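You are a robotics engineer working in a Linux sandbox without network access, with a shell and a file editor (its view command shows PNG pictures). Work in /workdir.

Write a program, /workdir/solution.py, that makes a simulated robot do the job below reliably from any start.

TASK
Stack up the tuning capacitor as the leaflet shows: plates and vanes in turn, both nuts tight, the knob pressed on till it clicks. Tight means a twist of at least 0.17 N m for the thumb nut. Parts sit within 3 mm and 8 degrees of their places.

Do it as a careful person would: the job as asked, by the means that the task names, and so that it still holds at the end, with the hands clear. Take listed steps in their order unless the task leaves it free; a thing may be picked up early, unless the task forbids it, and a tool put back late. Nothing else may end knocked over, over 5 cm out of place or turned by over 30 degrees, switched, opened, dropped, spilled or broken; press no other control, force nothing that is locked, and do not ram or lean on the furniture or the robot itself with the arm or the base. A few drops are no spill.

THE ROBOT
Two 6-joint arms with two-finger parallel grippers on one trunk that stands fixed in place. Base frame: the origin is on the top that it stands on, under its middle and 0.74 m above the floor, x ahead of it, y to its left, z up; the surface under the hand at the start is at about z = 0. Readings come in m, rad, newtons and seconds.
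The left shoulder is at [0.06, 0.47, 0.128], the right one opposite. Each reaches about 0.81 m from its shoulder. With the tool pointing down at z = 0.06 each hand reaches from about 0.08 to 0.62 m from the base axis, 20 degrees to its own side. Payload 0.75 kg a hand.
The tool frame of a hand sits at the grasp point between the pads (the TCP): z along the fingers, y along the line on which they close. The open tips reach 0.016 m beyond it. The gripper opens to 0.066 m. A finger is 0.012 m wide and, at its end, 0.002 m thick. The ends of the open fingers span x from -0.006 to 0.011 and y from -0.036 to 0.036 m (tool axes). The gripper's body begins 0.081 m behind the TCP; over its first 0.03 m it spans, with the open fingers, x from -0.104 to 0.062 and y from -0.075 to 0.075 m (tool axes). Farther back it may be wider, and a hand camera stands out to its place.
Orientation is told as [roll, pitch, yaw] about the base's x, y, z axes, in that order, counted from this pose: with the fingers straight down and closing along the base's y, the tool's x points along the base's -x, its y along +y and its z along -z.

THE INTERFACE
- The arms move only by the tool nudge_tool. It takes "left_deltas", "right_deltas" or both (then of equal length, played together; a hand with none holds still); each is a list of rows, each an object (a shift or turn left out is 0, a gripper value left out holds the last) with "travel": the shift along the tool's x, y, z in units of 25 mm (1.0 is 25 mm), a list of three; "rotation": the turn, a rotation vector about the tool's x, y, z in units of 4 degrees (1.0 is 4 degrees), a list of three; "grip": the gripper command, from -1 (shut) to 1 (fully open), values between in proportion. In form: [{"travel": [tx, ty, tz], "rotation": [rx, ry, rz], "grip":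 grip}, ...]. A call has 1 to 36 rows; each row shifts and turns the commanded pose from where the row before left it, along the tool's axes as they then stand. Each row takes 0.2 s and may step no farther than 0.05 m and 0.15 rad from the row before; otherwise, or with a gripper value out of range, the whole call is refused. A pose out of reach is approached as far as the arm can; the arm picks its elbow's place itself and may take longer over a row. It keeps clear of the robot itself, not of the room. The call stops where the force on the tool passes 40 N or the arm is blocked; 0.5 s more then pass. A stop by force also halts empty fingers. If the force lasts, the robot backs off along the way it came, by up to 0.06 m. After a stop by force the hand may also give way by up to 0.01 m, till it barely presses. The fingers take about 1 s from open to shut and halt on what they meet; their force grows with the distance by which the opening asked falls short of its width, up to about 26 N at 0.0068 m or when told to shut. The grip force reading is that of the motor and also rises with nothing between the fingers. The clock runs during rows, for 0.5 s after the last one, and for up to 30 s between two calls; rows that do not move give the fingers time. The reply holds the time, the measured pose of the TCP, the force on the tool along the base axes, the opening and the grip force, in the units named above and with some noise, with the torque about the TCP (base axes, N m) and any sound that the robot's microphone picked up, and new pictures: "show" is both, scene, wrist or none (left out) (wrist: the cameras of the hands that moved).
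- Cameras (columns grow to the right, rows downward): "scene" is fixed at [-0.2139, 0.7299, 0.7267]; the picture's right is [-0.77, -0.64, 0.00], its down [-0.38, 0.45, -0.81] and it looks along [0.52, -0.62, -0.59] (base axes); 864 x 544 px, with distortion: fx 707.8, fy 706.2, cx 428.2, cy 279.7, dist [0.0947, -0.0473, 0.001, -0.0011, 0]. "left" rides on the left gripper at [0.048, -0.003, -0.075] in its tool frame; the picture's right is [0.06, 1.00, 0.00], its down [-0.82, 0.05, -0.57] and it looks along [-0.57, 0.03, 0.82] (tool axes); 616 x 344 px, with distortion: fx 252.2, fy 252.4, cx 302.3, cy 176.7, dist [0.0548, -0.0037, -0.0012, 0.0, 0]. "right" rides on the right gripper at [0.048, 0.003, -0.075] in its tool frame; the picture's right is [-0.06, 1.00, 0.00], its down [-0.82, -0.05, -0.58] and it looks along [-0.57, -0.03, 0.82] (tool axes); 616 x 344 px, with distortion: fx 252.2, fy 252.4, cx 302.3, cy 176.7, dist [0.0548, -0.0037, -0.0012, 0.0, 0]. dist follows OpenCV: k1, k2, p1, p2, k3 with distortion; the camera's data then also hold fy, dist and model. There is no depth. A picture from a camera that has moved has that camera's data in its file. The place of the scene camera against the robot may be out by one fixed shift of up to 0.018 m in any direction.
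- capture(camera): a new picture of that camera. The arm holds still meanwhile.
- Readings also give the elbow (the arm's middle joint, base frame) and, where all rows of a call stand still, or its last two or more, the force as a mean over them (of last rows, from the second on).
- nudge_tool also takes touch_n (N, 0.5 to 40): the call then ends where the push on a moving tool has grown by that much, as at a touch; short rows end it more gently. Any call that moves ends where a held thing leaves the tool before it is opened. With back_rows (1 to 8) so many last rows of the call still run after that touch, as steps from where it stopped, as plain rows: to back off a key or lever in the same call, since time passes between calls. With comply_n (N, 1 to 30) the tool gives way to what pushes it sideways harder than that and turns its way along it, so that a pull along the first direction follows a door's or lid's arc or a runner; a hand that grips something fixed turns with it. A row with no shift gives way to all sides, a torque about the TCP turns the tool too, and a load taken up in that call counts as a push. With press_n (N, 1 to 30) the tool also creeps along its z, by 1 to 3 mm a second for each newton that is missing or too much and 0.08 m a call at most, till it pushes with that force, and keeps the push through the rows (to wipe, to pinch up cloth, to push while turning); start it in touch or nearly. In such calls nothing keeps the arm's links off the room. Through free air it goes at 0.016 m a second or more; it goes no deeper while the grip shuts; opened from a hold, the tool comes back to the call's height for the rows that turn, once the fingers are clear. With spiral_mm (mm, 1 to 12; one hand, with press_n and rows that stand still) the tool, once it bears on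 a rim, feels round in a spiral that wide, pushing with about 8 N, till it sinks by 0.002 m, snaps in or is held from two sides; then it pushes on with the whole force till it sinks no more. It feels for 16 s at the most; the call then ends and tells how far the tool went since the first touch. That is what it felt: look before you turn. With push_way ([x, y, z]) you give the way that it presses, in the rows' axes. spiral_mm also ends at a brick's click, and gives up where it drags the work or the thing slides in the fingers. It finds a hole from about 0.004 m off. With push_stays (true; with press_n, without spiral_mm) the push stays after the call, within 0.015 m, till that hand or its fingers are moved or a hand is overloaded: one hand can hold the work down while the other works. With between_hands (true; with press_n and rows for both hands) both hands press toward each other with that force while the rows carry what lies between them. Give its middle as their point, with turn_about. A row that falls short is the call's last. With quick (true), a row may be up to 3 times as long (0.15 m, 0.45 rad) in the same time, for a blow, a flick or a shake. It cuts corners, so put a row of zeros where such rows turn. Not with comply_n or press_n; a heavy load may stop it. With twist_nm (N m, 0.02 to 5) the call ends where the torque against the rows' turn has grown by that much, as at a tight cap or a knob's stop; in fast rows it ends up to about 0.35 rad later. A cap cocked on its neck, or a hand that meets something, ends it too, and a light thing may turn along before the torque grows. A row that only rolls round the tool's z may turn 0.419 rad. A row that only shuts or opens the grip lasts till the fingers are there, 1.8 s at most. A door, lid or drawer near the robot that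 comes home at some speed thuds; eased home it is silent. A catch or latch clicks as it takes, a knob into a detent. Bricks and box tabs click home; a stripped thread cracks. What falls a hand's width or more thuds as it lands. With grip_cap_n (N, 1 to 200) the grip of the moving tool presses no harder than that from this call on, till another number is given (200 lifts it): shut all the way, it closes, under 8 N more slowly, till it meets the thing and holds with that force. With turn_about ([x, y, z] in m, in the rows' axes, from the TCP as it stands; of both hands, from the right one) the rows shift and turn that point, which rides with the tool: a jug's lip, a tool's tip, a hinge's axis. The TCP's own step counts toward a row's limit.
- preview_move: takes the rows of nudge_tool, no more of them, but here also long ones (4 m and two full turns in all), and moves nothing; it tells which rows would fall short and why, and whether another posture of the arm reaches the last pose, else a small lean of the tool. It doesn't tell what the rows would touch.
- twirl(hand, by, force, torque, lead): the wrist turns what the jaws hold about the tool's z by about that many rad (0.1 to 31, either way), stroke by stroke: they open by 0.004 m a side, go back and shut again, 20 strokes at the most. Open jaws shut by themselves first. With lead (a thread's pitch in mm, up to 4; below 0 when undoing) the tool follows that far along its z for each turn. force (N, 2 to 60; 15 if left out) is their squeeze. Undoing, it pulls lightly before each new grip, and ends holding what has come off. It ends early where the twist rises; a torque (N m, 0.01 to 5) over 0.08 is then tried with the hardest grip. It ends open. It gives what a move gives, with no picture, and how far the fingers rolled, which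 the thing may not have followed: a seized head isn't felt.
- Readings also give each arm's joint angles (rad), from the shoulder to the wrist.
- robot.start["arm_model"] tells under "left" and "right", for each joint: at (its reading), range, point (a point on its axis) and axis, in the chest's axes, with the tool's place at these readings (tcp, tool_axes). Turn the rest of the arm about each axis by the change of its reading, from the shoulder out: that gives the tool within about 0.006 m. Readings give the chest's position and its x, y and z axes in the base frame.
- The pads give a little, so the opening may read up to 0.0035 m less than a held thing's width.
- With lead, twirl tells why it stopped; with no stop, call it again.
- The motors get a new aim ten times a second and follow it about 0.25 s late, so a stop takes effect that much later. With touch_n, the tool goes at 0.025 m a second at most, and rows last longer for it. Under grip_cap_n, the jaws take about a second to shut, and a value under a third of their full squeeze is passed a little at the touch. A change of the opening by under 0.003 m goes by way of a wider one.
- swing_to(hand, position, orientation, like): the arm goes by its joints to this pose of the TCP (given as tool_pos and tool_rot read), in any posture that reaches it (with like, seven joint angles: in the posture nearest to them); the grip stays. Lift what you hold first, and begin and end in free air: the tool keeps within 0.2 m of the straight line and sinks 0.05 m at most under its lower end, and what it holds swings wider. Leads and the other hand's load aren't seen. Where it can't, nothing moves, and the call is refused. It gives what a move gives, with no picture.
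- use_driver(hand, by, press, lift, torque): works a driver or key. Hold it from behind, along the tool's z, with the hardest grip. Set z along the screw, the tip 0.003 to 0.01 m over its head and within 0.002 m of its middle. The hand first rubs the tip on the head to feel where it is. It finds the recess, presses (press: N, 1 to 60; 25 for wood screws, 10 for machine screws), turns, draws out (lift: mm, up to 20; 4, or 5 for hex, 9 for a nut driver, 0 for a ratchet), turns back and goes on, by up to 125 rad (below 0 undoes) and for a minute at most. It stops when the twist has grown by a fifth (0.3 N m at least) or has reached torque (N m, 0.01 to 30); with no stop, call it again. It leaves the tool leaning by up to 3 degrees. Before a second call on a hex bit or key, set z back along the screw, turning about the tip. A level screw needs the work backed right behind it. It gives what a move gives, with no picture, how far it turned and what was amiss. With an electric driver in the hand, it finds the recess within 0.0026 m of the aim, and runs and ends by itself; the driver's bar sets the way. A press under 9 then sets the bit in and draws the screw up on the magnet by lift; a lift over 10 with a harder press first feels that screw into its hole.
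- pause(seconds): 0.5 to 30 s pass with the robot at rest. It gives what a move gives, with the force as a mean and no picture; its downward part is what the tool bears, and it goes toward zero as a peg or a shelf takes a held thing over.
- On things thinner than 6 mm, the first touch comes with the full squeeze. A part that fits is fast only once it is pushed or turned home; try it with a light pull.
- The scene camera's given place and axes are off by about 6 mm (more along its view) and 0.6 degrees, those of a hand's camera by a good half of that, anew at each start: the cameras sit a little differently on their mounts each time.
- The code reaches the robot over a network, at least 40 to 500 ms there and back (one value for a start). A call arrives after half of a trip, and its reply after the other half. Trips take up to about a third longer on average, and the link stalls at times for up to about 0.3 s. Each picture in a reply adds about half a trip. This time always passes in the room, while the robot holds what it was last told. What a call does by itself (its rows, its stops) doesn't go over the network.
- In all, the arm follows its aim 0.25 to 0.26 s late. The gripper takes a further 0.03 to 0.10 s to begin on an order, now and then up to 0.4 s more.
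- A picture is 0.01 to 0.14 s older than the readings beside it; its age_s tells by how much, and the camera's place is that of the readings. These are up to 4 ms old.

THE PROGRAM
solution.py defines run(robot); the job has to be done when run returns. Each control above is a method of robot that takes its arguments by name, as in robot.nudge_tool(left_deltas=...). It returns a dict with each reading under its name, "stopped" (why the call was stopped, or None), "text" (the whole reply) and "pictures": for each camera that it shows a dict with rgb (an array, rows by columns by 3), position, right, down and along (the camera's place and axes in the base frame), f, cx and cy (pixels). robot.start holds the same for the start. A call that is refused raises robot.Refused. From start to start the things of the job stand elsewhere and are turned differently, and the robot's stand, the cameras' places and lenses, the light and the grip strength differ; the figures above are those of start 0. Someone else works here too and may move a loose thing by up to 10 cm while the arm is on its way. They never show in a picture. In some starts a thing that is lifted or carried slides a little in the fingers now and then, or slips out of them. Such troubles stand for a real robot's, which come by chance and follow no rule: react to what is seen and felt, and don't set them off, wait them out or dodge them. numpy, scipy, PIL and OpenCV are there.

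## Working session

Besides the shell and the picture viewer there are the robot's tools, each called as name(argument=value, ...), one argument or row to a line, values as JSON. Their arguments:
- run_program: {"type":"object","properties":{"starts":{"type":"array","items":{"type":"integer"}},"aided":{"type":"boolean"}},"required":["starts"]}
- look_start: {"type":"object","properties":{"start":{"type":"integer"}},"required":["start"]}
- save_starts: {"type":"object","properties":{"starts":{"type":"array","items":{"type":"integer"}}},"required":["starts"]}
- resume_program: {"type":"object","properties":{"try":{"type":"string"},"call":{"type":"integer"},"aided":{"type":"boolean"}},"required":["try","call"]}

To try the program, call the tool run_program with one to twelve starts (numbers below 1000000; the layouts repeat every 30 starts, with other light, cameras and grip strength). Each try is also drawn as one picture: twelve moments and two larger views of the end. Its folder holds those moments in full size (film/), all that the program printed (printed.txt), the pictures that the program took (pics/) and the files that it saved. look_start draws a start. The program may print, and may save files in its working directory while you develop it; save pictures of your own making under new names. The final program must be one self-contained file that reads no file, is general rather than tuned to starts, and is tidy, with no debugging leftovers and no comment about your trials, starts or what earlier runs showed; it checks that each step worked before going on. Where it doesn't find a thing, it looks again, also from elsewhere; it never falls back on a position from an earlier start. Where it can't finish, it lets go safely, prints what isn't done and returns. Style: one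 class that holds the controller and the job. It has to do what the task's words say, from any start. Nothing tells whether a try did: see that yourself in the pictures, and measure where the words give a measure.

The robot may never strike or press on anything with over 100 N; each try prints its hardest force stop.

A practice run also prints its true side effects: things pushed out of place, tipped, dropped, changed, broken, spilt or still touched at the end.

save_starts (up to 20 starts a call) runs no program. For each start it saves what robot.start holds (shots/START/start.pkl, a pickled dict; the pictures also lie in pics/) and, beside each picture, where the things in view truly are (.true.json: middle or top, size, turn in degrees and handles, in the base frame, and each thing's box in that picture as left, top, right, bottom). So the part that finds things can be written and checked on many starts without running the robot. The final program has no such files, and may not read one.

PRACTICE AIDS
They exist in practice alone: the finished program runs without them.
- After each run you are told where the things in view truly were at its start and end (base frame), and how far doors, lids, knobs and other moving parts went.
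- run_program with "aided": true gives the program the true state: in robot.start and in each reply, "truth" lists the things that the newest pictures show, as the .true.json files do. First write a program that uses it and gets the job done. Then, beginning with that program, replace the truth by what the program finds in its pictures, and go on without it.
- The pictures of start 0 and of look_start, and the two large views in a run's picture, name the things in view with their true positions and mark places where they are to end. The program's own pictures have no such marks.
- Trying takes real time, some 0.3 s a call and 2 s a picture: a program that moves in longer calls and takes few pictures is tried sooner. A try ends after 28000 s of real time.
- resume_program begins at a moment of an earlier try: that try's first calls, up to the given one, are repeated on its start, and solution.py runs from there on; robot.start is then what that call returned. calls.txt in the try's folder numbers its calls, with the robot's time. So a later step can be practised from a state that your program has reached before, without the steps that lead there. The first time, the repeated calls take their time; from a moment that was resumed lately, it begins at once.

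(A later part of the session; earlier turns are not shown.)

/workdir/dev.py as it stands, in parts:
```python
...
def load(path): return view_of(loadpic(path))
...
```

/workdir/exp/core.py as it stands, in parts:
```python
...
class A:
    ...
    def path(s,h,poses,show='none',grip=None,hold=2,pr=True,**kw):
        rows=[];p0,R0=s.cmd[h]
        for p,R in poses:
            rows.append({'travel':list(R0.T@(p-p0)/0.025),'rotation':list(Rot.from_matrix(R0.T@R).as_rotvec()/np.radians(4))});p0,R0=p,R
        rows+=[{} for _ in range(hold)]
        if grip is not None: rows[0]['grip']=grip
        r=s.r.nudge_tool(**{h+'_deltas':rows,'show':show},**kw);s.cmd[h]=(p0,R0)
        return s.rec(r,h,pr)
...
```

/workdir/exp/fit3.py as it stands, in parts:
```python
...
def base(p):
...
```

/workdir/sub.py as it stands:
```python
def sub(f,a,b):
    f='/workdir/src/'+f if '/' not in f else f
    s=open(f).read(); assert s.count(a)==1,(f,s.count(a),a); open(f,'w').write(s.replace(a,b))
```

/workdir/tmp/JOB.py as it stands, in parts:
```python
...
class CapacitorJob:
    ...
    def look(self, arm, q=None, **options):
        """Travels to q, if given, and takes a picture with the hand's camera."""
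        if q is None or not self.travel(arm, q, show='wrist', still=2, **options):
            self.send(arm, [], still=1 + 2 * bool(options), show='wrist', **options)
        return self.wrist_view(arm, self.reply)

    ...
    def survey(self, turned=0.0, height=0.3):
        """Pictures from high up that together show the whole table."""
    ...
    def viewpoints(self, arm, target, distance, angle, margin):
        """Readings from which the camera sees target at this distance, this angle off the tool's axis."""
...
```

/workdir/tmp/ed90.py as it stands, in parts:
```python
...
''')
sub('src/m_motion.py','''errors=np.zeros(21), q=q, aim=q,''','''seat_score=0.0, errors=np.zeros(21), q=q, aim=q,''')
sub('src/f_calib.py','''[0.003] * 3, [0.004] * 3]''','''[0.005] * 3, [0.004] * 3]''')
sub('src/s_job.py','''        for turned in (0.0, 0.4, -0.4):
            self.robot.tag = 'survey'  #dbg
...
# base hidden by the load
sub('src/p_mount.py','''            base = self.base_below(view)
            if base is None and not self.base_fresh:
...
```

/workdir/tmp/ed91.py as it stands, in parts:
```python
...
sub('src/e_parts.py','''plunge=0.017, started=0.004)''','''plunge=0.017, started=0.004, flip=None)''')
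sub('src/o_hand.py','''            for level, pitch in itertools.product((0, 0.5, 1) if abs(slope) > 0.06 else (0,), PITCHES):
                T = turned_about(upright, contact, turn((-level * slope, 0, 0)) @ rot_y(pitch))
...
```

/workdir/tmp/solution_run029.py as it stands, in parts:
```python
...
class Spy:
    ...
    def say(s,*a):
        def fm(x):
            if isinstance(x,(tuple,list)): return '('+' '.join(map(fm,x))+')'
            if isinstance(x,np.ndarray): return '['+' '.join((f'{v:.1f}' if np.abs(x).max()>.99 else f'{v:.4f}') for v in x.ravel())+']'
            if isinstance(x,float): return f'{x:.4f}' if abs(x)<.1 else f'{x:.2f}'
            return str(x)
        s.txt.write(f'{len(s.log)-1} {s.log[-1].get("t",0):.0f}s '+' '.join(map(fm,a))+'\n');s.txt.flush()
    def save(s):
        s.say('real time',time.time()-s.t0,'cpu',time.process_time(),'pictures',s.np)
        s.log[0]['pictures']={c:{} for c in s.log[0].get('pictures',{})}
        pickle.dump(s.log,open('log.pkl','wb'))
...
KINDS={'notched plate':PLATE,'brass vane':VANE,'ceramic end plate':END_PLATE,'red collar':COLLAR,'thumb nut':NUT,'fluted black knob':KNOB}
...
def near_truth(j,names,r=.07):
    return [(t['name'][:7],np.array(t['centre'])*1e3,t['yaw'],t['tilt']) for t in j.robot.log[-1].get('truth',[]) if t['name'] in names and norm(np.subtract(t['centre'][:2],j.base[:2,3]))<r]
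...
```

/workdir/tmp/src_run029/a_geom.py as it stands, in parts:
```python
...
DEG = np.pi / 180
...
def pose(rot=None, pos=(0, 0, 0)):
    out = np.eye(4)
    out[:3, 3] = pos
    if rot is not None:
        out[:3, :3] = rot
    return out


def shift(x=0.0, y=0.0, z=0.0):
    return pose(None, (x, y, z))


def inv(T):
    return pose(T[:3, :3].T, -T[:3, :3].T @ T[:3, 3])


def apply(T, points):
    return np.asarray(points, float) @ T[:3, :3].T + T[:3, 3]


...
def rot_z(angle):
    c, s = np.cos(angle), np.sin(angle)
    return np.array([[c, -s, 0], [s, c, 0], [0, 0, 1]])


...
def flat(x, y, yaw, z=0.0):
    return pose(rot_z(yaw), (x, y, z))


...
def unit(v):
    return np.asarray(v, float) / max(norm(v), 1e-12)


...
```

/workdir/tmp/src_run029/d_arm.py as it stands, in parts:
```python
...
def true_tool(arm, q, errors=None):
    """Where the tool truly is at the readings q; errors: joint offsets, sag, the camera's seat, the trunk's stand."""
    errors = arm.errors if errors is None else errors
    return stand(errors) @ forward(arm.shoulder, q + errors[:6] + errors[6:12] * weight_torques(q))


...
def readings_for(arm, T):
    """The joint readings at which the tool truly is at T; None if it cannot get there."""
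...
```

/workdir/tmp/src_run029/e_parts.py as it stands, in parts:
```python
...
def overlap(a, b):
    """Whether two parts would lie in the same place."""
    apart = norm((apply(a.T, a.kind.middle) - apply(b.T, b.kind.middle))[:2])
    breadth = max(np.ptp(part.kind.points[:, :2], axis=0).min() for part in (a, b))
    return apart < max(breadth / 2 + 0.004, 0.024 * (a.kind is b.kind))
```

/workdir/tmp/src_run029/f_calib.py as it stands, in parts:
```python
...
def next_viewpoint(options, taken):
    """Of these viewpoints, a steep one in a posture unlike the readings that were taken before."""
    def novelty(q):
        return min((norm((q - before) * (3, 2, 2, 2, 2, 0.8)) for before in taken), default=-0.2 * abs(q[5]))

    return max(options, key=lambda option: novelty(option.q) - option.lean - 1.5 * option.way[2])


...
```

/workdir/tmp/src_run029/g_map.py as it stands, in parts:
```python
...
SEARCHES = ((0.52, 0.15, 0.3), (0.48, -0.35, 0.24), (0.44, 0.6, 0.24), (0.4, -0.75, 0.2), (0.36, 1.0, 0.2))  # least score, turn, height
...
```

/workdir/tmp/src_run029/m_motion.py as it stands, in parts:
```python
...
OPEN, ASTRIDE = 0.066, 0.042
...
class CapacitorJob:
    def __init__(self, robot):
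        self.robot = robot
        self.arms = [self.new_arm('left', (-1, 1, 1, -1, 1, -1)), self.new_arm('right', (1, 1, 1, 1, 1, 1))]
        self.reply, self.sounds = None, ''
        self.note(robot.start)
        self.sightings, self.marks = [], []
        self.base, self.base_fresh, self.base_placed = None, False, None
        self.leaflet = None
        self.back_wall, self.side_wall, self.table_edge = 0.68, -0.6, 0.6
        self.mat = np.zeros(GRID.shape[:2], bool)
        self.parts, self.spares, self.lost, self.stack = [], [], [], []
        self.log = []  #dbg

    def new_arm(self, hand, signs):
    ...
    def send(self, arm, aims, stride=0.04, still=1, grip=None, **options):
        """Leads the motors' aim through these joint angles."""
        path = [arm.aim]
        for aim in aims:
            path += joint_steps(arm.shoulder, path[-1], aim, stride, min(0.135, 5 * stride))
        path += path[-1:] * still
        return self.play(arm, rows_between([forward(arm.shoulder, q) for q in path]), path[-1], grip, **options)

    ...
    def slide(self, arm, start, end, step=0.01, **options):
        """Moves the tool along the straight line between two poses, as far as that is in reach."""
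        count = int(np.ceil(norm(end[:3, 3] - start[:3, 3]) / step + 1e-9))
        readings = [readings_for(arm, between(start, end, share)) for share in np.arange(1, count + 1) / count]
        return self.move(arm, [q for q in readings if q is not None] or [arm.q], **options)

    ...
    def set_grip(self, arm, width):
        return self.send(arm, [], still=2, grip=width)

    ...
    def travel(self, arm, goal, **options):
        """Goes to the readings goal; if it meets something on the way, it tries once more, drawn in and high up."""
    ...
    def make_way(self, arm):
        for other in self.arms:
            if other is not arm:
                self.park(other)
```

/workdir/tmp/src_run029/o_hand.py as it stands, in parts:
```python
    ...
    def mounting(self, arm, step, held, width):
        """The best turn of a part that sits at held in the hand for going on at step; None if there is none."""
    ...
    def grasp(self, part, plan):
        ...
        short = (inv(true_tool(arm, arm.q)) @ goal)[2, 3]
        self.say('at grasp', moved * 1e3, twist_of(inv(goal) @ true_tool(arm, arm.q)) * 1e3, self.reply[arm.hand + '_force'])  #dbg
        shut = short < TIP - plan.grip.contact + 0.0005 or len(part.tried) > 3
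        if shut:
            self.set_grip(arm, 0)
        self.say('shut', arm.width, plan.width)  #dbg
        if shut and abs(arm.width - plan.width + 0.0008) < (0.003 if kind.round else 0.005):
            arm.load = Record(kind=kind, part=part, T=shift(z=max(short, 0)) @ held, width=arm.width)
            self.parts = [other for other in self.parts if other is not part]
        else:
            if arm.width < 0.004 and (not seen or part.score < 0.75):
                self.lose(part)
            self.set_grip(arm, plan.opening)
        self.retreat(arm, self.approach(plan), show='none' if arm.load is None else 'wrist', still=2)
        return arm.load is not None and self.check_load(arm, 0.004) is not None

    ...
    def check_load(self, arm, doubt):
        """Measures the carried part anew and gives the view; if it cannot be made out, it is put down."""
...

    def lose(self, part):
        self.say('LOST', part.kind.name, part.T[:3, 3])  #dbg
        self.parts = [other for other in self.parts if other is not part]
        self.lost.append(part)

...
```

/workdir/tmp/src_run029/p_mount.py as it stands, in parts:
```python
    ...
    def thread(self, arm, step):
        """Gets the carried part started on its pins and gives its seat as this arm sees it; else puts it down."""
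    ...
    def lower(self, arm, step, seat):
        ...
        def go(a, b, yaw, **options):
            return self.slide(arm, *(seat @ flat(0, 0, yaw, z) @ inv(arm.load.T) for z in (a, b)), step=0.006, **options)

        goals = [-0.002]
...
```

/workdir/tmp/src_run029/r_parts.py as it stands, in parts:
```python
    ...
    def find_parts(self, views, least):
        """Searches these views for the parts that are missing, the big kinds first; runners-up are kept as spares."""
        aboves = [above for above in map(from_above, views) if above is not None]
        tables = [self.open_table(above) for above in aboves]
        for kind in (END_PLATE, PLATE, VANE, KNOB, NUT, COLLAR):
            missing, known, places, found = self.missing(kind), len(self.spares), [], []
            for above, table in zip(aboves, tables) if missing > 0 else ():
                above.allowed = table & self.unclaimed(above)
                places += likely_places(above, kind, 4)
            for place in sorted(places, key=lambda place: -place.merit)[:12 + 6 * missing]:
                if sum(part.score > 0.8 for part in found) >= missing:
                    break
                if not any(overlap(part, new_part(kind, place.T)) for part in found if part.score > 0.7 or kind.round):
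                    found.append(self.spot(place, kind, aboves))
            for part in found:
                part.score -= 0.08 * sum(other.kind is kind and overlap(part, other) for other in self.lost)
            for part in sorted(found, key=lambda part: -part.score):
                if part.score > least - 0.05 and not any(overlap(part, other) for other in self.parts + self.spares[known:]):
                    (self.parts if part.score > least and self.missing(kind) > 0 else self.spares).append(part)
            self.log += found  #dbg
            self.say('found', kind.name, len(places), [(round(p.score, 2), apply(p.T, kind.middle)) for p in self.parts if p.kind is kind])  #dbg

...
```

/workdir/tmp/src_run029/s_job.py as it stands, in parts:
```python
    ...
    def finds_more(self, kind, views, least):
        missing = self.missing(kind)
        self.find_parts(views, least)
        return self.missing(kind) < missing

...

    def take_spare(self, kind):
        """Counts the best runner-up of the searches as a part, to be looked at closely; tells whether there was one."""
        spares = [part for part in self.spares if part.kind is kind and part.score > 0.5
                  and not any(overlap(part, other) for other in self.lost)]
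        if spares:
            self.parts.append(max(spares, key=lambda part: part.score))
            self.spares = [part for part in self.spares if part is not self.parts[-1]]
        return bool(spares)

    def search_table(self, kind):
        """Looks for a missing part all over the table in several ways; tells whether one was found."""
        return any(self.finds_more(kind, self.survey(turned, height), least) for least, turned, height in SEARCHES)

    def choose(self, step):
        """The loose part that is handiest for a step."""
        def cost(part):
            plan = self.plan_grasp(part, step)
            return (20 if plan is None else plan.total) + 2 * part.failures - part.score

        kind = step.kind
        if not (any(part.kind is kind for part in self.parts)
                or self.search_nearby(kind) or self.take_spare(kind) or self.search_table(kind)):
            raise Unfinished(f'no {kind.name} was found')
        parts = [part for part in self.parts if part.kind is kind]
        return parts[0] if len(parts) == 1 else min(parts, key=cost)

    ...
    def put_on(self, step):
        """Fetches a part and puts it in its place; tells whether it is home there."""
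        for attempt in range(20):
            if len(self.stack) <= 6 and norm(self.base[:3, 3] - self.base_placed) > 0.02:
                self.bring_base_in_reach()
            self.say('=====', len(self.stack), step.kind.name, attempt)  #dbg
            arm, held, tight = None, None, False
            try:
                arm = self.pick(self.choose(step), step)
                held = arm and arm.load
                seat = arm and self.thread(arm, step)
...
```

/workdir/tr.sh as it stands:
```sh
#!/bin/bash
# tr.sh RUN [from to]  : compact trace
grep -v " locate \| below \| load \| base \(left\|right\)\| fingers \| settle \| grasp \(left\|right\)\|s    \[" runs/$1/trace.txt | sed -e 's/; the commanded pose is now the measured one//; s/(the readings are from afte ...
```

```bash
cd /workdir && awk '$1>=196 && $1<=222' runs/029_start130/trace.txt | cut -c1-150; cat tmp/t24.py; python3 tmp/t24.py 029_start130 left 200 222; cat src/d_arm.py
```

```text
196 611s shut 0.0439 0.0443
197 613s load (0.85 113 [-1.4 -0.1 0.4 -8.9 26.8 2.5])
199 622s load (0.80 112 [-0.5 -0.3 0.1 21.8 -5.1 11.1])
199 622s below (0.85 37 [1.5 1.0 0.4 0.7 -6.0 -10.6])
201 627s settle 2 [-0.0807 0.1087 0.0353 0.0229 0.3088 0.5020]
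201 627s over [-0.1 0.2 6.7 -0.1 -0.0 6.4]
202 629s load (0.79 115 [0.7 -0.0 0.8 -3.7 30.5 -0.7])
202 629s plunged [0.3 -1.2 -8.4 0.3 -1.1 -9.8] 0.0307 (-0.40 1.00 2.10)
203 631s lowered -0.0020 [-0.2 -0.2 10.4 -0.2 0.2 10.2] (0.60 -0.30 11.90)
205 634s load (0.73 115 [0.5 0.0 2.3 18.0 96.6 0.7])
206 635s lowered -0.0020 [0.8 -0.0 28.3 0.4 0.3 19.7] (-3.70 10.30 -2.50)
208 637s load (0.78 115 [-0.1 0.1 1.3 3.3 23.3 -0.4])
209 638s lowered -0.0020 [0.9 0.6 40.1 0.3 0.7 29.2] (-4.50 12.10 -2.20)
211 640s load (0.77 116 [0.5 -0.1 -1.0 -2.0 -11.4 2.4])
212 642s lowered -0.0020 [-0.0 3.8 48.2 -0.6 3.8 37.6] (-2.70 7.40 -1.70)
214 644s load (0.78 115 [-0.5 0.2 0.8 2.1 6.6 -4.4])
215 645s lowered -0.0020 [-2.5 7.8 60.1 -3.3 7.1 47.7] (2.30 -2.90 0.90)
217 647s load (0.80 116 [0.2 -0.1 0.2 1.3 7.2 2.0])
218 648s lowered -0.0020 [-2.4 11.0 69.4 -3.4 10.1 55.5] (1.00 -1.90 -0.40)
220 650s load (0.80 116 [-0.0 0.1 -0.2 3.2 -6.7 -1.4])
221 652s SOUND heard thud, thud
222 653s SHORT (left hand out of reach, approached as far as the arm can: row 1 (row 1: the arm is stretched; short by 0.004 m and 0.017 rad))
exec(open('tmp/v.py').read())
run,h,a,b=sys.argv[1],sys.argv[2],int(sys.argv[3]),int(sys.argv[4])
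L=pickle.load(open('runs/'+run+'/log.pkl','rb'))
for i in range(a,b+1):
    r=L[i]
    if h+'_tool_pos' in r: print(i,r['t'],r[h+'_tool_pos'],r[h+'_joint angles'],r['stopped'],'|',[l for l in r['text'].split('\n') if not l.startswith(('left_','right_','chest','t:'))][:3])
200 624.6 [0.2469, -0.0406, 0.1171] [1.169, 0.871, 0.0, 0.572, 0.143, 1.808, -2.501] None | ["left joints allow a turn about the tool's z of: [0.524, -5.411]"]
201 626.9 [0.2466, -0.039, 0.1148] [1.168, 0.86, 0.0, 0.6, 0.143, 1.794, -2.503] None | ["left joints allow a turn about the tool's z of: [0.524, -5.411]"]
202 629.1 [0.2473, -0.0386, 0.0989] [1.168, 0.89, 0.0, 0.6, 0.143, 1.792, -2.499] None | ["left joints allow a turn about the tool's z of: [0.524, -5.411]"]
203 631.3 [0.2474, -0.0398, 0.0859] [1.161, 0.89, 0.0, 0.646, 0.161, 1.747, -2.51] None | ["left joints allow a turn about the tool's z of: [0.524, -5.585]"]
204 632.7 [0.2473, -0.0397, 0.093] [1.161, 0.913, 0.0, 0.578, 0.164, 1.803, -2.503] None | ["left joints allow a turn about the tool's z of: [0.524, -5.411]"]
205 633.5 [0.2473, -0.0398, 0.0931] [1.161, 0.915, 0.0, 0.578, 0.164, 1.805, -2.503] None | ["left joints allow a turn about the tool's z of: [0.524, -5.411]"]
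206 634.9 [0.2474, -0.0399, 0.0976] [1.161, 0.913, 0.0, 0.564, 0.164, 1.815, -2.501] None | ["left joints allow a turn about the tool's z of: [0.524, -5.411]"]
207 636.1 [0.2475, -0.0403, 0.1031] [1.159, 0.92, 0.0, 0.531, 0.168, 1.84, -2.499] None | ["left joints allow a turn about the tool's z of: [0.524, -5.411]"]
208 636.9 [0.2475, -0.0403, 0.103] [1.159, 0.92, 0.0, 0.531, 0.168, 1.84, -2.499] None | ["left joints allow a turn about the tool's z of: [0.524, -5.411]"]
209 638.3 [0.2474, -0.0402, 0.1069] [1.159, 0.923, 0.0, 0.515, 0.168, 1.854, -2.499] None | ["left joints allow a turn about the tool's z of: [0.524, -5.411]"]
210 639.5 [0.2474, -0.0417, 0.1127] [1.159, 0.927, 0.0, 0.485, 0.171, 1.868, -2.501] None | ["left joints allow a turn about the tool's z of: [0.524, -5.411]"]
211 640.3 [0.2474, -0.0417, 0.1128] [1.159, 0.927, 0.0, 0.485, 0.171, 1.868, -2.499] None | ["left joints allow a turn about the tool's z of: [0.524, -5.411]"]
212 641.7 [0.2473, -0.0434, 0.116] [1.161, 0.937, 0.0, 0.457, 0.175, 1.881, -2.499] None | ["left joints allow a turn about the tool's z of: [0.524, -5.411]"]
213 642.9 [0.2475, -0.0448, 0.1223] [1.161, 0.946, 0.0, 0.414, 0.18, 1.902, -2.499] None | ["left joints allow a turn about the tool's z of: [0.524, -5.411]"]
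214 643.7 [0.2476, -0.0449, 0.1224] [1.161, 0.946, 0.0, 0.414, 0.18, 1.902, -2.499] None | ["left joints allow a turn about the tool's z of: [0.524, -5.411]"]
215 645.0 [0.2479, -0.047, 0.1259] [1.161, 0.969, 0.0, 0.36, 0.185, 1.927, -2.498] None | ["left joints allow a turn about the tool's z of: [0.524, -5.411]"]
216 646.3 [0.2475, -0.0481, 0.1332] [1.161, 0.998, 0.0, 0.274, 0.19, 1.97, -2.492] None | ["left joints allow a turn about the tool's z of: [0.524, -5.411]"]
217 647.1 [0.2475, -0.0482, 0.1332] [1.161, 0.998, 0.0, 0.274, 0.19, 1.97, -2.492] None | ["left joints allow a turn about the tool's z of: [0.524, -5.411]"]
218 648.5 [0.2476, -0.0492, 0.1345] [1.161, 1.0, 0.0, 0.267, 0.194, 1.969, -2.492] None | ["left joints allow a turn about the tool's z of: [0.0, 0.0]"]
219 649.7 [0.2475, -0.0501, 0.137] [1.161, 1.012, 0.0, 0.232, 0.197, 1.983, -2.491] None | ["left joints allow a turn about the tool's z of: [0.0, 0.0]"]
220 650.5 [0.2475, -0.0501, 0.137] [1.161, 1.012, 0.0, 0.232, 0.197, 1.983, -2.491] None | ["left joints allow a turn about the tool's z of: [0.0, 0.0]"]
221 652.0 [0.247, -0.0504, 0.1374] [1.161, 1.018, 0.0, 0.222, 0.201, 1.988, -2.491] None | ["left joints allow a turn about the tool's z of: [0.0, 0.0]", 'heard: thud, thud']
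222 652.8 [0.247, -0.0504, 0.1374] [1.161, 1.018, 0.0, 0.222, 0.201, 1.988, -2.491] None | ['left hand out of reach, approached as far as the arm can: row 1 (row 1: the arm is stretched; short by 0.004 m and 0.017 rad)', "left joints allow a turn about the tool's z of: [0.524, -5.411]"]


# ---------------------------------------------------------------- kinematics

UPPER_ARM, FOREARM, HAND = np.array([0.05955, 0.0, 0.3]), 0.3, 0.19975
LOWEST = np.array([-2.9, -0.75, 0.5, -2.0, 0.3, -2.93])
HIGHEST = np.array([2.9, 1.2, 2.95, 2.0, 2.15, 2.93])
DROOP = np.array([13.3, 2.7, 2.6, 16.0, 12.0, 0.0]) * 1e-3
LAG = np.array([4.7, 10.5, 7.5, 1.6, 2.2, 6.7]) * 1e-3


def forward(shoulder, q):
    upper = rot_z(q[0]) @ rot_y(q[1])
    fore = upper @ rot_y(q[2])
    tool = fore @ rot_z(q[3]) @ rot_y(q[4]) @ rot_z(q[5])
    return pose(tool, shoulder + upper @ UPPER_ARM + fore[:, 2] * FOREARM + tool[:, 2] * HAND)


def inverse(shoulder, T):
    """The joint angles, elbow up, that put the tool at T; None if it is out of reach."""
    wrist = T[:3, 3] - HAND * T[:3, 2] - shoulder
    length, bend = norm(UPPER_ARM), np.arctan2(UPPER_ARM[0], UPPER_ARM[2])
    cosine = (wrist @ wrist - length ** 2 - FOREARM ** 2) / (2 * length * FOREARM)
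    if abs(cosine) > 1:
        return None
    elbow = np.arccos(cosine)
    waist = np.arctan2(wrist[1], wrist[0])
    lift = (np.arctan2(np.hypot(wrist[0], wrist[1]), wrist[2])
            - np.arctan2(FOREARM * np.sin(elbow), length + FOREARM * cosine) - bend)
    w = (rot_z(waist) @ rot_y(lift + elbow + bend)).T @ T[:3, :3]
    return np.array([waist, lift, elbow + bend, np.arctan2(w[1, 2], w[0, 2]),
                     np.arccos(np.clip(w[2, 2], -1, 1)), np.arctan2(w[2, 1], -w[2, 0])])


def weight_torques(q):
    """What the arm's own weight loads each joint with, roughly, in N m."""
    upper = rot_y(q[1])
    fore = upper @ rot_y(q[2])
    hand = fore @ rot_z(q[3]) @ rot_y(q[4])
    elbow, tip = upper @ UPPER_ARM, 0.08 * hand[:, 2]
    beyond = 0.5 * 0.15 * fore[0, 2] + 0.3 * fore[0, 2] + tip[0]
    lever = np.array([-tip[1], tip[0], 0])
    return 9.81 * np.array([0, 1.98 * elbow[0] + beyond, beyond, lever @ fore[:, 2], lever @ hand[:, 1], 0])


def force_torques(q, force):
    """What each joint has to exert for the tool to push with this force."""
    here = forward(np.zeros(3), q)[:3, 3]
    return np.array([forward(np.zeros(3), q + step)[:3, 3] - here for step in np.eye(6) * 1e-4]) @ force / 1e-4


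def stand(errors):
    return pose(turn((errors[18], errors[19], 0)), (0, 0, errors[20]))


def true_tool(arm, q, errors=None):
    """Where the tool truly is at the readings q; errors: joint offsets, sag, the camera's seat, the trunk's stand."""
    errors = arm.errors if errors is None else errors
    return stand(errors) @ forward(arm.shoulder, q + errors[:6] + errors[6:12] * weight_torques(q))


def camera_seat(arm, errors=None):
    errors = arm.errors if errors is None else errors
    return twist(errors[12:18]) @ arm.seat


def readings_for(arm, T):
    """The joint readings at which the tool truly is at T; None if it cannot get there."""
    true = inverse(arm.shoulder, inv(stand(arm.errors)) @ T)
    if true is None:
        return None
    q = true - arm.errors[:6]
    q = q - arm.errors[6:12] * weight_torques(q)
    return q if np.all(q > LOWEST) and np.all(q < HIGHEST) else None


def read_pose(reply, hand):
    return pose(Rotation.from_euler('xyz', reply[hand + '_tool_rot']).as_matrix() @ DOWN, reply[hand + '_tool_pos'])


def rows_between(poses):
    """The rows of nudge_tool that lead through these poses."""
    steps = [twist_of(inv(a) @ b) for a, b in zip(poses, poses[1:])]
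    return [{'travel': (step[:3] / 0.025).tolist(), 'rotation': (step[3:] / (4 * DEG)).tolist()} for step in steps]


def joint_steps(shoulder, a, b, stride, sweep):
    """Joint angles evenly spaced from a to b, so that the tool steps at most stride (m) and sweep (rad)."""
    probes = [forward(shoulder, q) for q in np.linspace(a, b, 9)]
    steps = np.array([twist_of(inv(one) @ other) for one, other in zip(probes, probes[1:])])
    need = 8 * max(np.linalg.norm(steps[:, :3], axis=1).max() / stride, np.linalg.norm(steps[:, 3:], axis=1).max() / sweep)
    return list(np.linspace(a, b, int(np.ceil(need + 1e-9)) + 1)[1:])
```

```bash
cd /workdir && python3 - <<'EOF'
import glob,re
for f in sorted(glob.glob('runs/02[5-9]_*/trace.txt')):
    kind=None;seq=[];n=0
    for l in list(open(f))+['0 0s ===== 0 x 0']:
        if '=====' in l:
            low=[s for s in seq if 'lowered -0' in s]
            if len(low)>1 or sum('lowered' in s for s in seq)>2:
                print(f.split('/')[1],kind)
                for s in seq[-7:]: print('    ',s[:130])
            kind=l.split('===== ')[1].strip();seq=[]
        elif 'lowered' in l or 'SEAT' in l: seq.append(re.sub(r' \((\d|-)[^)]*\)$','',l.strip()) if 'SEAT' in l else l.strip())
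EOF
```

```text
025_start11 0 plate 1
     69 280s lowered -0.0020 [-0.2 -0.5 8.5 -0.2 -0.8 8.8] (-0.60 3.80 16.20)
     72 285s lowered -0.0020 [0.7 -0.5 6.4 0.7 0.1 6.9] (-1.40 3.20 11.70)
     75 289s lowered -0.0020 [0.0 -0.6 6.6 0.0 -0.4 7.0] (-0.30 2.70 13.00)
     78 293s lowered -0.0020 [0.6 -0.3 6.9 0.6 -0.2 7.3] (-0.80 4.50 12.10)
     81 297s lowered -0.0020 [0.7 -0.6 6.8 0.7 -0.4 7.1] (-0.90 1.70 13.40)
     84 301s lowered -0.0020 [0.6 -0.3 7.0 0.6 -0.2 7.2] (-2.60 7.40 8.90)
     89 309s SEAT plate 0.78 249 [0.6 0.3 -0.8 16.5 -11.9 0.0] -0.29
025_start19 9 collar 0
     271 841s lowered -0.0020 [0.1290 0.3143 0.5168] (-3.10 -5.80 9.50)
     274 847s SEAT collar 0.84 72 [0.3 0.0 3.4 -6.7 20.9 0.0] 0.0561
     276 857s SEAT collar 0.88 74 [-0.0 0.2 2.9 -0.1 5.3 0.0] 0.0600
     276 857s SEAT collar 0.80 81 [-0.1 -0.1 0.8 16.9 6.4 0.0] 0.0600
     282 877s lowered -0.0020 [-0.6 0.6 2.2] (0.0000 -0.90 7.20)
     285 883s SEAT collar 0.86 80 [-0.6 0.0 2.6 9.8 -18.2 -0.0] 0.0600
025_start7 9 collar 0
     263 802s lowered -0.0020 [-0.7 0.1 1.7] (2.00 2.10 8.20)
     266 808s SEAT collar 0.84 76 [-0.4 -0.4 3.2 6.4 -11.1 0.0] -0.11
     268 818s SEAT collar 0.77 78 [-0.5 -0.4 1.9 3.3 -8.2 -0.0] 0.0600
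     268 818s SEAT collar 0.79 82 [0.0 -0.0 0.1 -1.8 -17.3 -0.0] 0.0600
     273 833s lowered -0.0020 [-0.9 0.3 2.4] (-4.10 -4.60 0.70)
     276 839s SEAT collar 0.82 79 [-0.2 -0.0 2.0 -8.1 -4.2 -0.0] -0.0948
026_start11 0 plate 1
     69 283s lowered -0.0020 [-0.3 -0.4 6.9 -0.3 -0.6 7.2] (-1.10 2.80 15.00)
     72 287s lowered -0.0020 [0.5 0.0 6.7 0.5 -0.2 7.5] (0.80 -0.90 12.90)
     75 291s lowered -0.0020 [0.1 -0.3 6.3 0.1 -0.3 6.8] (-0.10 0.30 12.30)
     78 295s lowered -0.0020 [0.0 -0.1 6.7 0.0 -0.3 7.1] (0.40 0.60 13.50)
     81 300s lowered -0.0020 [0.5 -0.6 6.4 0.5 -0.8 7.1] (0.60 0.30 13.30)
     84 304s lowered -0.0020 [0.4 -0.4 6.6 0.4 -0.5 7.0] (-0.20 -0.30 12.80)
     89 312s SEAT plate 0.78 248 [0.9 0.3 -0.3 1.4 -2.5 -0.1] -0.29
029_start130 6 plate 1
     218 648s lowered -0.0020 [-2.4 11.0 69.4 -3.4 10.1 55.5] (1.00 -1.90 -0.40)
     223 654s SEAT plate 0.19 121 [-0.1 -0.1 -1.6 3.0 8.3 -6.2] -0.30
     228 673s SEAT plate 0.33 271 [-0.1 0.3 -0.6 -11.2 6.9 -2.1] -0.16
     228 673s SEAT plate 0.17 185 [0.1 -0.1 36.2 2.5 12.7 -18.3] -0.50
     237 726s SEAT plate 0.14 259 [-0.0 0.0 36.4 19.9 -6.7 -2.3] -0.28
     241 747s SEAT plate 0.30 265 [0.3 0.1 10.6 -5.7 -14.9 9.7] -0.17
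     241 747s SEAT plate 0.20 182 [-0.1 0.1 36.6 -15.4 8.3 -15.4] -0.51
```

```bash
cd /workdir && cat st.py | head -30; ./tr.sh 029_start137 305 376 | cut -c1-150 | grep -v "found .* 0 (\|TRUTH\|flipped"; ./tr.sh 029_start137 490 520 | cut -c1-150;  ./tr.sh 029_start122 300 357 | cut -c1-150
```

```text
# st.py RUN... : per step: time, and notable events
import sys,re
for d in sys.argv[1:]:
    out=[];cur=None;t0=0
    for l in open(f'runs/{d}/trace.txt'):
        p=l.split()
        if len(p)<3 or not p[0].isdigit(): continue
        i,t,w=p[0],int(p[1][:-1]),p[2]
        if w=='=====':
            if p[-1]=='0': out.append(f'\n  {p[3]}{p[4][:2]}@{i}/{t}s' if 0 else f'| {p[3]}{p[4][:2]}@{i}/{t}:')
            else: out.append('+')
        elif w=='plunged': out.append('p')
        elif w=='shut': out.append('g' if abs(float(p[3])-float(p[4])+.0008)<.004 else f'G{float(p[3])*1e3:.0f}')
        elif w=='put': out.append('D')
        elif w=='LOST': out.append('L')
        elif w=='pull': out.append('PULL')
        elif w=='stroke': out.append('s')
        elif w=='twist': out.append('t' if p[3]=='True' else 'T')
        elif w=='cannot': out.append('X')
        elif w=='TIGHT': out.append('!')
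        elif w=='SWING': out.append('R')
        elif w=='SEAT': out.append('o')
        elif w=='calibrated': out.append('c')
        elif w=='found' and p[3]=='base': out.append('B')
        elif w=='found' and p[3]=='collar': out.append('f')
        elif w=='STOPPED' and 'torque' not in l and 'twist' not in l: out.append('[F]' if 'force' in l else '[slip]' if 'left the' in l else '[blk]' if 'block' in l else '[?]')
        elif w=='real': out.append(f' END {t}s')
    print(d,''.join(out))
308 837s over [0.3 0.9 5.5]
309 839s plunged [-0.1 0.7 -8.5] 0.0045 (1.80 0.0000 3.40)
313 849s stroke 0.87 4.64 0.0234 (0.0700 -0.11 0.10) 32.50 ()
315 857s stroke 1.75 1.54 0.0236 (0.0700 -0.16 0.0700) 33.00 ()
317 866s stroke 2.62 2.03 0.0237 (0.0600 0.0000 0.0800) 32.60 ()
321 876s stroke 3.50 4.38 0.0237 (-0.0900 0.18 0.0700) 33.10 ()
323 884s stroke 4.37 1.77 0.0237 (-0.0500 0.22 0.0800) 33.20 ()
325 892s stroke 5.24 1.81 0.0236 (0.0500 0.21 0.0100) 32.80 ()
327 900s stroke 6.12 2.13 0.0231 (0.0000 0.29 0.35) 33.40 ()
331 908s STOPPED stopped in row 3 (right hand): the torque grew by the amount asked
331 908s stroke 6.13 4.43 0.0173 (-0.0500 0.0100 -0.0800) 31.90 ()
335 914s SEAT thumb nut 0.34 78 [-0.2 -0.1 9.0 1.0 -4.1 0.0] -0.37
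337 928s SEAT thumb nut 0.80 72 [-0.3 0.2 -1.1 -7.6 -20.2 -0.0] -0.43
337 928s SEAT thumb nut 0.70 80 [-0.1 -0.1 -0.7 13.4 4.3 -0.0] -0.40
342 944s STOPPED stopped in row 3 (right hand): the torque grew by the amount asked
342 944s stroke 0.0191 40.21 0.0235 (-0.14 -0.0800 -0.10) 33.40 ()
347 951s STOPPED stopped in row 6 (right hand): the torque grew by the amount asked
347 951s fast True 0.27 33.60 (0.10 0.0200 -0.22) ()
353 963s twist True 0.99 0.0234 (-0.0200 -0.0700 0.15) ()
359 977s twist True 0.99 0.0235 (0.0100 0.0700 0.18) ()
365 991s twist True 0.99 0.0235 (-0.15 0.0500 0.20) ()
370 999s STOPPED stopped in row 4 (right hand): the torque grew by the amount asked
370 999s fast True 0.14 33.60 (0.0000 -0.0600 -0.0900) ()
374 1004s SEAT thumb nut 0.56 72 [-0.4 0.2 -0.3 -10.4 -24.2 0.1] -0.47
376 1016s SEAT thumb nut 0.81 72 [-0.1 0.2 -0.8 -13.4 -12.0 0.0] -0.43
376 1016s SEAT thumb nut 0.73 80 [-0.1 -0.0 -0.4 18.1 7.0 0.0] -0.40
376 1016s ===== 11 thumb nut 0
490 1309s SOUND heard snap
490 1309s lowered -0.0020 [-0.3 -0.1 -1.3] (3.00 7.10 2.60)
493 1314s SEAT knob 0.30 64 [0.0 0.2 -0.0 7.0 -7.6 -0.0] -0.11
495 1324s SEAT knob 0.70 56 [-0.1 0.4 -1.7 -11.9 -8.0 -0.0] -0.0262
495 1324s SEAT knob 0.60 66 [0.0 0.1 1.5 -9.3 -4.3 0.0] 0.0050
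495 1324s TRUTH ()
500 1336s real time 2559.59 cpu 167.11 pictures 170
300 831s stroke 2.62 0.77 0.0237 (0.0900 -0.13 0.0800) 21.10 ()
302 840s stroke 3.50 2.18 0.0240 (-0.0200 0.0700 0.0700) 21.00 ()
306 850s stroke 4.37 2.92 0.0240 (0.18 0.0000 0.0700) 20.90 ()
308 858s stroke 5.25 1.82 0.0239 (0.19 0.0000 0.0400) 20.90 ()
310 868s stroke 6.12 1.51 0.0239 (0.0400 -0.10 0.0900) 21.00 ()
312 875s STOPPED stopped in row 7 (left hand): the torque grew by the amount asked
312 875s stroke 6.39 1.15 0.0000 (0.0700 0.0100 -0.0700) 16.40 ()
316 881s SEAT thumb nut 0.66 78 [-0.0 0.6 2.2 -18.5 -8.5 -0.0] -0.23
321 892s STOPPED stopped in row 2 (left hand): the torque grew by the amount asked
321 892s stroke 0.0121 41.71 0.0239 (-0.0700 -0.0600 -0.16) 21.10 ()
326 898s STOPPED stopped in row 4 (left hand): the torque grew by the amount asked
326 898s stroke 0.0566 1.79 0.0218 (0.0700 0.14 -0.15) 20.60 ()
331 905s STOPPED stopped in row 4 (left hand): the torque grew by the amount asked
331 905s stroke 0.20 7.51 0.0238 (-0.0300 -0.0600 -0.15) 20.90 ()
336 912s STOPPED stopped in row 4 (left hand): the torque grew by the amount asked
336 912s fast True 0.0586 21.50 (0.0600 0.0800 -0.13) ()
342 928s twist True 0.99 0.0239 (-0.0600 -0.13 0.23) ()
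348 940s STOPPED stopped in row 9 (left hand): the torque grew by the amount asked
348 940s twist False 0.74 0.0233 (0.0600 0.0100 -0.15) ()
353 948s STOPPED stopped in row 4 (left hand): the torque grew by the amount asked
353 948s fast True 0.17 21.50 (0.0600 0.0200 -0.19) ()
357 953s SEAT thumb nut 0.71 78 [0.2 0.0 2.2 -17.3 15.3 0.0] -0.42
357 953s TRUTH ()
357 953s ===== 11 thumb nut 0
```

```bash
cd /workdir && cat > tmp/t29.py <<'EOF'
import glob,pickle,numpy as np,sys
n=0
for d in sorted(glob.glob('runs/0[23][0-9]_*')):
    if int(d[5:8])<25: continue
    try: L=pickle.load(open(d+'/log.pkl','rb'))
    except Exception: continue
    n+=1
    shut={int(l.split()[0]):l for l in open(d+'/trace.txt') if ' shut ' in l}
    for i,r in enumerate(L):
        if 'left the tool' in (r.get('stopped') or ''):
            h='left' if '(left' in r['stopped'] else 'right';k=max([s for s in shut if s<i],default=0);st=r['state'];ld=st['load'][h]
            p=np.array(r[h+'_tool_pos']);print(d[5:],i,h,ld and ld[0],'dt %.1f'%(r['t']-L[k]['t']),'z %.3f'%p[2],'dbase %.3f'%np.hypot(*(p[:2]-st['base'][:2,3])),r.get('heard'),'grip',L[k][h+'_grasp_force'])
print(n,'runs')
EOF
python3 tmp/t29.py
```

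```text
025_start18 226 right plate dt 9.7 z 0.020 dbase 0.186 None grip 32.8
025_start3 169 left plate dt 3.2 z 0.092 dbase 0.270 None grip 33.2
026_start14 57 right plate dt 5.4 z 0.165 dbase 0.142 thud grip 29.0
027_start1 423 left None dt 179.6 z 0.098 dbase 0.067 None grip 33.2
027_start10 105 left plate dt 2.9 z 0.091 dbase 0.442 None grip 32.6
027_start6 197 left plate dt 1.4 z 0.034 dbase 0.446 None grip 33.0
028_start42 175 left plate dt 1.4 z 0.033 dbase 0.214 None grip 33.1
028_start43 161 left plate dt 1.3 z 0.036 dbase 0.245 None grip 33.7
028_start43 176 left plate dt 6.6 z 0.142 dbase 0.043 None grip 32.3
028_start47 227 right end plate dt 15.3 z 0.161 dbase 0.052 None grip 20.8
028_start51 91 right vane dt 7.0 z 0.222 dbase 0.317 thud grip 32.9
028_start59 134 left plate dt 1.2 z 0.034 dbase 0.542 None grip 26.5
028_start59 180 left plate dt 1.2 z 0.037 dbase 0.547 None grip 26.0
028_start59 196 left plate dt 7.7 z 0.137 dbase 0.046 None grip 26.4
029_start122 161 right vane dt 2.6 z 0.103 dbase 0.393 None grip 21.2
029_start130 181 right plate dt 2.5 z 0.101 dbase 0.104 None grip 33.1
029_start140 153 left plate dt 2.2 z 0.090 dbase 0.272 None grip 23.5
029_start148 192 left plate dt 2.9 z 0.092 dbase 0.362 None grip 32.7
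029_start148 227 right vane dt 5.3 z 0.168 dbase 0.130 None grip 33.2
029_start148 243 left vane dt 9.6 z 0.146 dbase 0.168 thud grip 33.8
40 runs
```

```bash
cd /workdir && cat src/g_map.py | head -12; cat src/c_view.py
```

```text
# ---------------------------------------------------------------- the table from above

CELL = 0.003
GRID = np.stack(np.meshgrid(np.arange(0, 0.84, CELL), np.arange(-0.78, 0.78, CELL), 0.0, indexing='ij'), -1)[:, :, 0]
SURVEY = ((0.22, 0.4, -2.62), (0.38, 0.4, -2.62), (0.3, 0.1, -1.05), (0.45, 0.4, 0.52), (0.38, 0.4, 1.05), (0.38, 0.2, 2.09))
SEARCHES = ((0.52, 0.15, 0.3), (0.48, -0.35, 0.24), (0.44, 0.6, 0.24), (0.4, -0.75, 0.2), (0.36, 1.0, 0.2))  # least score, turn, height


def mat_mask(view):
    """The pixels that show the bare green mat."""


# ---------------------------------------------------------------- pictures, and fitting edge models to them

def view_of(picture):
    """A picture with its lens, its camera's pose T, and the mask of what is clear to see."""
    rgb = np.ascontiguousarray(picture['rgb'], np.uint8)
    u, _, vt = np.linalg.svd(np.array([picture['right'], picture['down'], picture['along']], float).T)
    clear = np.zeros(rgb.shape[:2], np.uint8)
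    clear[4:-3, 3:-3] = 1
    return Record(rgb=rgb, image=rgb.astype(np.float32), clear=clear, responses=None,
                  f=np.array([picture['f'], picture.get('fy', picture['f'])], float),
                  c=np.array([picture['cx'], picture['cy']], float),
                  k=np.array(picture.get('dist', np.zeros(5)), float), T=pose(u @ vt, picture['position']))


def project(view, points):
    """Pixels of points that are given in the camera's frame."""
    z = np.maximum(points[..., 2], 1e-3)
    x, y = points[..., 0] / z, points[..., 1] / z
    r = np.minimum(x * x + y * y, 2.5)
    k1, k2, p1, p2, k3 = view.k
    g = 1 + r * (k1 + r * (k2 + r * k3))
    return np.stack([x * g + 2 * p1 * x * y + p2 * (r + 2 * x * x),
                     y * g + p1 * (r + 2 * y * y) + 2 * p2 * x * y], -1) * view.f + view.c


def ray(view, pixel):
    lens = np.array([[view.f[0], 0, view.c[0]], [0, view.f[1], view.c[1]], [0, 0, 1]])
    return np.r_[cv2.undistortPoints(np.array(pixel, float).reshape(1, 1, 2), lens, view.k).ravel(), 1]


def shows(view, pixels):
    h, w = view.clear.shape
    p = np.clip(np.rint(pixels), 0, (w - 1, h - 1)).astype(int)
    return view.clear[p[..., 1], p[..., 0]] > 0


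def contrast(difference):
    """Size of a colour difference, with hue counting for more than brightness."""
    grey = (difference[..., 0] + difference[..., 1] + difference[..., 2]) / 3
    hue = sum((difference[..., i] - grey) ** 2 for i in range(3))
    return np.sqrt(grey ** 2 + 2 * hue)


def seen_edges(view, shape, T, covers=()):
    """The edge points of shape at T (camera frame) that nothing hides, with their pixels and normals."""
    points, tangents, seen = outline(shape, inv(T)[:3, 3])
    placed = apply(T, points)
    for other, where in covers:
        back = inv(where)
        seen &= ~hides(other, apply(back, placed), back[:3, 3], 0.6)
    pixels, tangents = project(view, placed), tangents @ T[:3, :3].T
    end_on = np.abs((tangents * placed).sum(1)) > 0.95 * np.linalg.norm(placed, axis=1)
    seen &= shows(view, pixels) & (placed[:, 2] > 0.02) & ~end_on
    along = project(view, placed + tangents * 1e-4) - pixels
    along /= np.linalg.norm(along, axis=1)[:, None] + 1e-9
    return points[seen], pixels[seen], np.c_[along[seen, 1], -along[seen, 0]]


def find_edges(view, pixels, normals, reach, spread):
    """Distance along each normal to the likeliest edge, and that edge's contrast (0: none)."""
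    s = np.arange(-reach - 1, reach + 1.01, 0.5)
    middle = pixels[:, None] + normals[:, None] * s[None, :, None]
    profiles = []
    for side in (-1, 0, 1):
        grid = (middle + side * (normals[:, ::-1] * (1, -1))[:, None]).astype(np.float32)
        profiles.append(cv2.remap(view.image, grid[..., 0], grid[..., 1], cv2.INTER_CUBIC,
                                  borderMode=cv2.BORDER_REPLICATE))
    mean = sum(profiles) / 3
    across = contrast(mean[:, 2:] - mean[:, :-2])
    sideways = contrast(profiles[2] - profiles[0])[:, 2:-2] / 2
    a, b, c = across[:, :-2], across[:, 1:-1], across[:, 2:]
    s = s[2:-2]
    merit = ((b >= a) & (b > c) & (b > 3) & (sideways < 0.6 * b)) * np.sqrt(b) * np.exp(-0.5 * (s / spread) ** 2)
    i = merit.argmax(1)
    k = np.arange(len(pixels))
    a, b, c = a[k, i], b[k, i], c[k, i]
    offset = s[i] + np.clip(0.25 * (a - c) / np.minimum(a - 2 * b + c, -1e-6), -0.3, 0.3)
    return offset, b * (merit[k, i] > 0)


NUDGES = np.array([twist(d) for d in np.eye(6) * 1e-5])


def fit_shape(view, shape, T, sigma, reaches=(4, 3, 2, 2, 1.5), covers=(), prior=None):
    """Fits the pose T (camera frame); sigma tells how far it may stray from prior, in the body's axes.

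    Gives the pose, the share of its edges that were found, their number, and what they tell of the pose.
    For a round body all directions count alike, so that one straight edge does not pass for it.
    """
    prior = T if prior is None else prior
    stiffness = np.diag(1 / np.asarray(sigma, float) ** 2)
    information = np.zeros((6, 6))
    for reach in reaches:
        points, pixels, normals = seen_edges(view, shape, T, covers)
        if len(points) < 8:
            break
        offset, strength = find_edges(view, pixels, normals, np.ceil(reach), 0.6 * reach)
        steps = project(view, np.array([apply(T @ nudge, points) for nudge in NUDGES]))
        J = ((steps - pixels) * normals).sum(2).T / 1e-5
        stray = twist_of(inv(prior) @ T)
        x = np.zeros(6)
        for scale in (0.6 * reach, 0.35 * reach, 0.25 * reach):
            w = np.minimum(strength / 15, 1) / (1 + ((offset - J @ x) / scale) ** 2) ** 2 / (0.4 + scale) ** 2
            information = J.T @ (w[:, None] * J)
            x = np.linalg.solve(information + stiffness, J.T @ (w * offset) - stiffness @ stray)
        T = T @ twist(x)
    points, pixels, normals = seen_edges(view, shape, T, covers)
    if len(points) < 8:
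        return Record(T=T, score=0.0, count=0, information=np.zeros((6, 6)))
    offset, strength = find_edges(view, pixels, normals, 2, 1)
    alike = (np.abs(normals @ normals.T) > 0.92).sum(1) if shape.round else np.ones(len(points))
    score = np.average(np.minimum(strength / 8, 1) * np.exp(-0.5 * (offset / 0.7) ** 2), weights=1 / np.maximum(alike, 4))
    return Record(T=T, score=float(score), count=len(points), information=information)


def edge_responses(view):
    """For eight directions: how well each pixel lies on an edge with that normal."""
    if view.responses is None:
        smooth = cv2.GaussianBlur(view.image, (0, 0), 0.8)
        gx, gy = (cv2.Sobel(smooth, cv2.CV_32F, *d, scale=1 / 8) for d in ((1, 0), (0, 1)))
        strengths = [contrast(gx * np.float32(np.cos(a)) + gy * np.float32(np.sin(a)))
                     for a in np.arange(8) * np.pi / 8]
        peak = np.max(strengths, 0)
        crest = peak / (cv2.dilate(peak, np.ones((3, 3))) + 1e-3)
        weight = peak ** 2 / (peak ** 2 + 25) * crest ** 2
        maps = [cv2.GaussianBlur(weight * (s / (peak + 1e-3)) ** 8, (0, 0), 1.2) for s in strengths]
        maps = np.array([np.minimum(2 * m, 1) for m in maps])
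        view.responses = np.where(view.clear > 0, maps - 0.5 * maps.mean(0), 0.15).astype(np.float32)
    return view.responses


def search(view, shape, guesses, span, keep=4, covers=()):
    """Slides each guessed pose up to span pixels over the picture; gives the best ones, moved there."""
    span = int(np.ceil(span))
    padded = np.pad(edge_responses(view), ((0, 0), (span, span), (span, span)), constant_values=0.15)
    windows = np.lib.stride_tricks.sliding_window_view(padded, (2 * span + 1, 2 * span + 1), (1, 2))
    found = []
    for T in guesses:
        points, pixels, normals = seen_edges(view, shape, T, covers)
        if len(points) < 12:
            continue
        thin = slice(None, None, 1 + len(points) // 200)
        p = np.rint(pixels[thin]).astype(int)
        bins = np.rint(np.arctan2(normals[thin, 1], normals[thin, 0]) / np.pi * 8).astype(int) % 8
        scores = windows[bins, p[:, 1], p[:, 0]].mean(0)
        row, column = np.unravel_index(scores.argmax(), scores.shape)
        middle = apply(T, points).mean(0)
        moved = ray(view, project(view, middle) + (column - span, row - span))
        found.append((scores[row, column], pose(align(unit(middle), unit(moved))) @ T))
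    found.sort(key=lambda item: -item[0])
    return [T for _, T in found[:keep]]
```

```bash
cd /workdir && cat > tmp/ed93.py <<'EOF'
import sys; sys.path.insert(0,'.')
from sub import sub
sub('src/g_map.py', """SEARCHES = ((0.52, 0.15, 0.3), (0.48, -0.35, 0.24), (0.44, 0.6, 0.24), (0.4, -0.75, 0.2), (0.36, 1.0, 0.2))  # least score, turn, height
""", """SEARCHES = ((0.15, 0.3), (-0.35, 0.24), (0.6, 0.24), (-0.75, 0.2), (1.0, 0.2))  # turn and height of further surveys
""")
sub('src/m_motion.py', """        self.parts, self.spares, self.lost, self.stack = [], [], [], []
""", """        self.parts, self.spares, self.lost, self.stack = [], [], [], []
        self.searches = itertools.cycle(SEARCHES)
""")
sub('src/s_job.py', """    def take_spare(self, kind):
        \"\"\"Counts the best runner-up of the searches as a part, to be looked at closely; tells whether there was one.\"\"\"
        spares = [part for part in self.spares if part.kind is kind and part.score > 0.5
                  and not any(overlap(part, other) for other in self.lost)]
        if spares:
            self.parts.append(max(spares, key=lambda part: part.score))
            self.spares = [part for part in self.spares if part is not self.parts[-1]]
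        return bool(spares)
""", """    def take_spare(self, kind, least):
        \"\"\"Counts the best runner-up of the searches as a part, to be looked at closely; tells whether there was one.\"\"\"
        spares = [part for part in self.spares if part.kind is kind and part.score > least]
        if spares:
            self.parts.append(max(spares, key=lambda part: part.score))
        return bool(spares)
""")
sub('src/s_job.py', """        return any(self.finds_more(kind, self.survey(turned, height), least) for least, turned, height in SEARCHES)
""", """        return any(self.finds_more(kind, self.survey(*next(self.searches)), 0.5) or self.take_spare(kind, 0.35) for _ in SEARCHES)
""")
sub('src/s_job.py', "self.take_spare(kind) or self.search_table", "self.take_spare(kind, 0.5) or self.search_table")
sub('src/s_job.py', "for attempt in range(20):", "for attempt in range(24):")
sub('src/r_parts.py', "if part.score > least - 0.05 and not any(", "if part.score > 0.35 and not any(")
sub('src/o_hand.py', """            self.parts = [other for other in self.parts if other is not part]
        else:
""", """            self.forget(part)
        else:
""")
sub('src/o_hand.py', """    def lose(self, part):
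        self.say('LOST', part.kind.name, part.T[:3, 3])  #dbg
        self.parts = [other for other in self.parts if other is not part]
""", """    def forget(self, part):
        self.parts = [other for other in self.parts if other is not part]
        self.spares = [other for other in self.spares if not overlap(other, part)]

    def lose(self, part):
        self.say('LOST', part.kind.name, part.T[:3, 3])  #dbg
        self.forget(part)
""")
sub('src/p_mount.py', """            return self.slide(arm, *(seat @ flat(0, 0, yaw, z) @ inv(arm.load.T) for z in (a, b)), step=0.006, **options)
""", """            start, end = (seat @ flat(0, 0, yaw, z) @ inv(arm.load.T) for z in (a, b))
            if readings_for(arm, end) is None:
                start, end = (shift(z=z - a) @ true_tool(arm, arm.q) for z in (a, b))
            return self.slide(arm, start, end, step=0.006, **options)
""")
EOF
python3 tmp/ed93.py; cat > exp/drop.py <<'EOF'
CapacitorJob.nut_truth=lambda j,s:None;CapacitorJob.stack_truth=lambda j:None;CapacitorJob.dbg_show={}
def run(robot):
    import traceback
    spy=Spy(robot);j=CapacitorJob(spy);spy.job=j;spy.cap=1300
    seed=int(abs(robot.start['left_tool_pos'][0]*1e4+robot.start['right_tool_pos'][1]*1e4));rng=np.random.default_rng(seed)
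    first=seed%7;n=[0];thread=j.thread;j.say('FIRST',first)
    def faulty(arm,step):
        m=j.mounting(arm,step,arm.load.T,arm.load.width)
        if len(j.stack)<first or m is None or n[0]>=2+len(j.stack)-first: return thread(arm,step)
        n[0]+=1
        T=j.base@step.seat@pose(rot_z(m.angle))@shift(z=step.mouth-step.seat[2,3]+rng.choice([.012,.03]))@inv(arm.load.T)
        way=unit((true_tool(arm,arm.q)-T)[:3,3]*(1,1,0))*rng.choice([.002,.01,.025,.045])
        q=readings_for(arm,shift(*way)@T)
        if q is None: return thread(arm,step)
        j.travel(arm,q);w=arm.width;j.say('INJECT',step.kind.name,way*1e3)
        j.set_grip(arm,w+.005);j.set_grip(arm,0)
        j.send(arm,[],still=2,show='wrist');j.check_load(arm,.002)
        return thread(arm,step)
    j.thread=faulty
    def table(kind):
        j.say('TRAPPED?',near_truth(j,KINDS,.12))
        for d in (.22,.16):
            for arm in j.arms:
                options,views=j.viewpoints(arm,apply(j.base,(0,0,.05)),d,18*DEG,.03),[]
                j.make_way(arm)
                while options and len(views)<2:
                    views.append(j.look(arm,next_viewpoint(options,[v.q for v in views]).q,grip=OPEN))
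        j.say('TRAPPED',near_truth(j,KINDS,.12))
        raise KeyboardInterrupt
    search=j.search_table
    j.search_table=lambda kind: table(kind) if n[0] else search(kind)
    spare=j.take_spare
    j.take_spare=lambda kind,least: False if n[0] else spare(kind,least)
    try: j.run()
    except BaseException: j.say(traceback.format_exc()[-300:])
    finally: spy.save()
EOF
./b.sh drop; sed -n '/def next_viewpoint/,/^$/p' src/*.py
```

```text
def next_viewpoint(options, taken):
    """Of these viewpoints, a steep one in a posture unlike the readings that were taken before."""
    def novelty(q):
        return min((norm((q - before) * (3, 2, 2, 2, 2, 0.8)) for before in taken), default=-0.2 * abs(q[5]))
```

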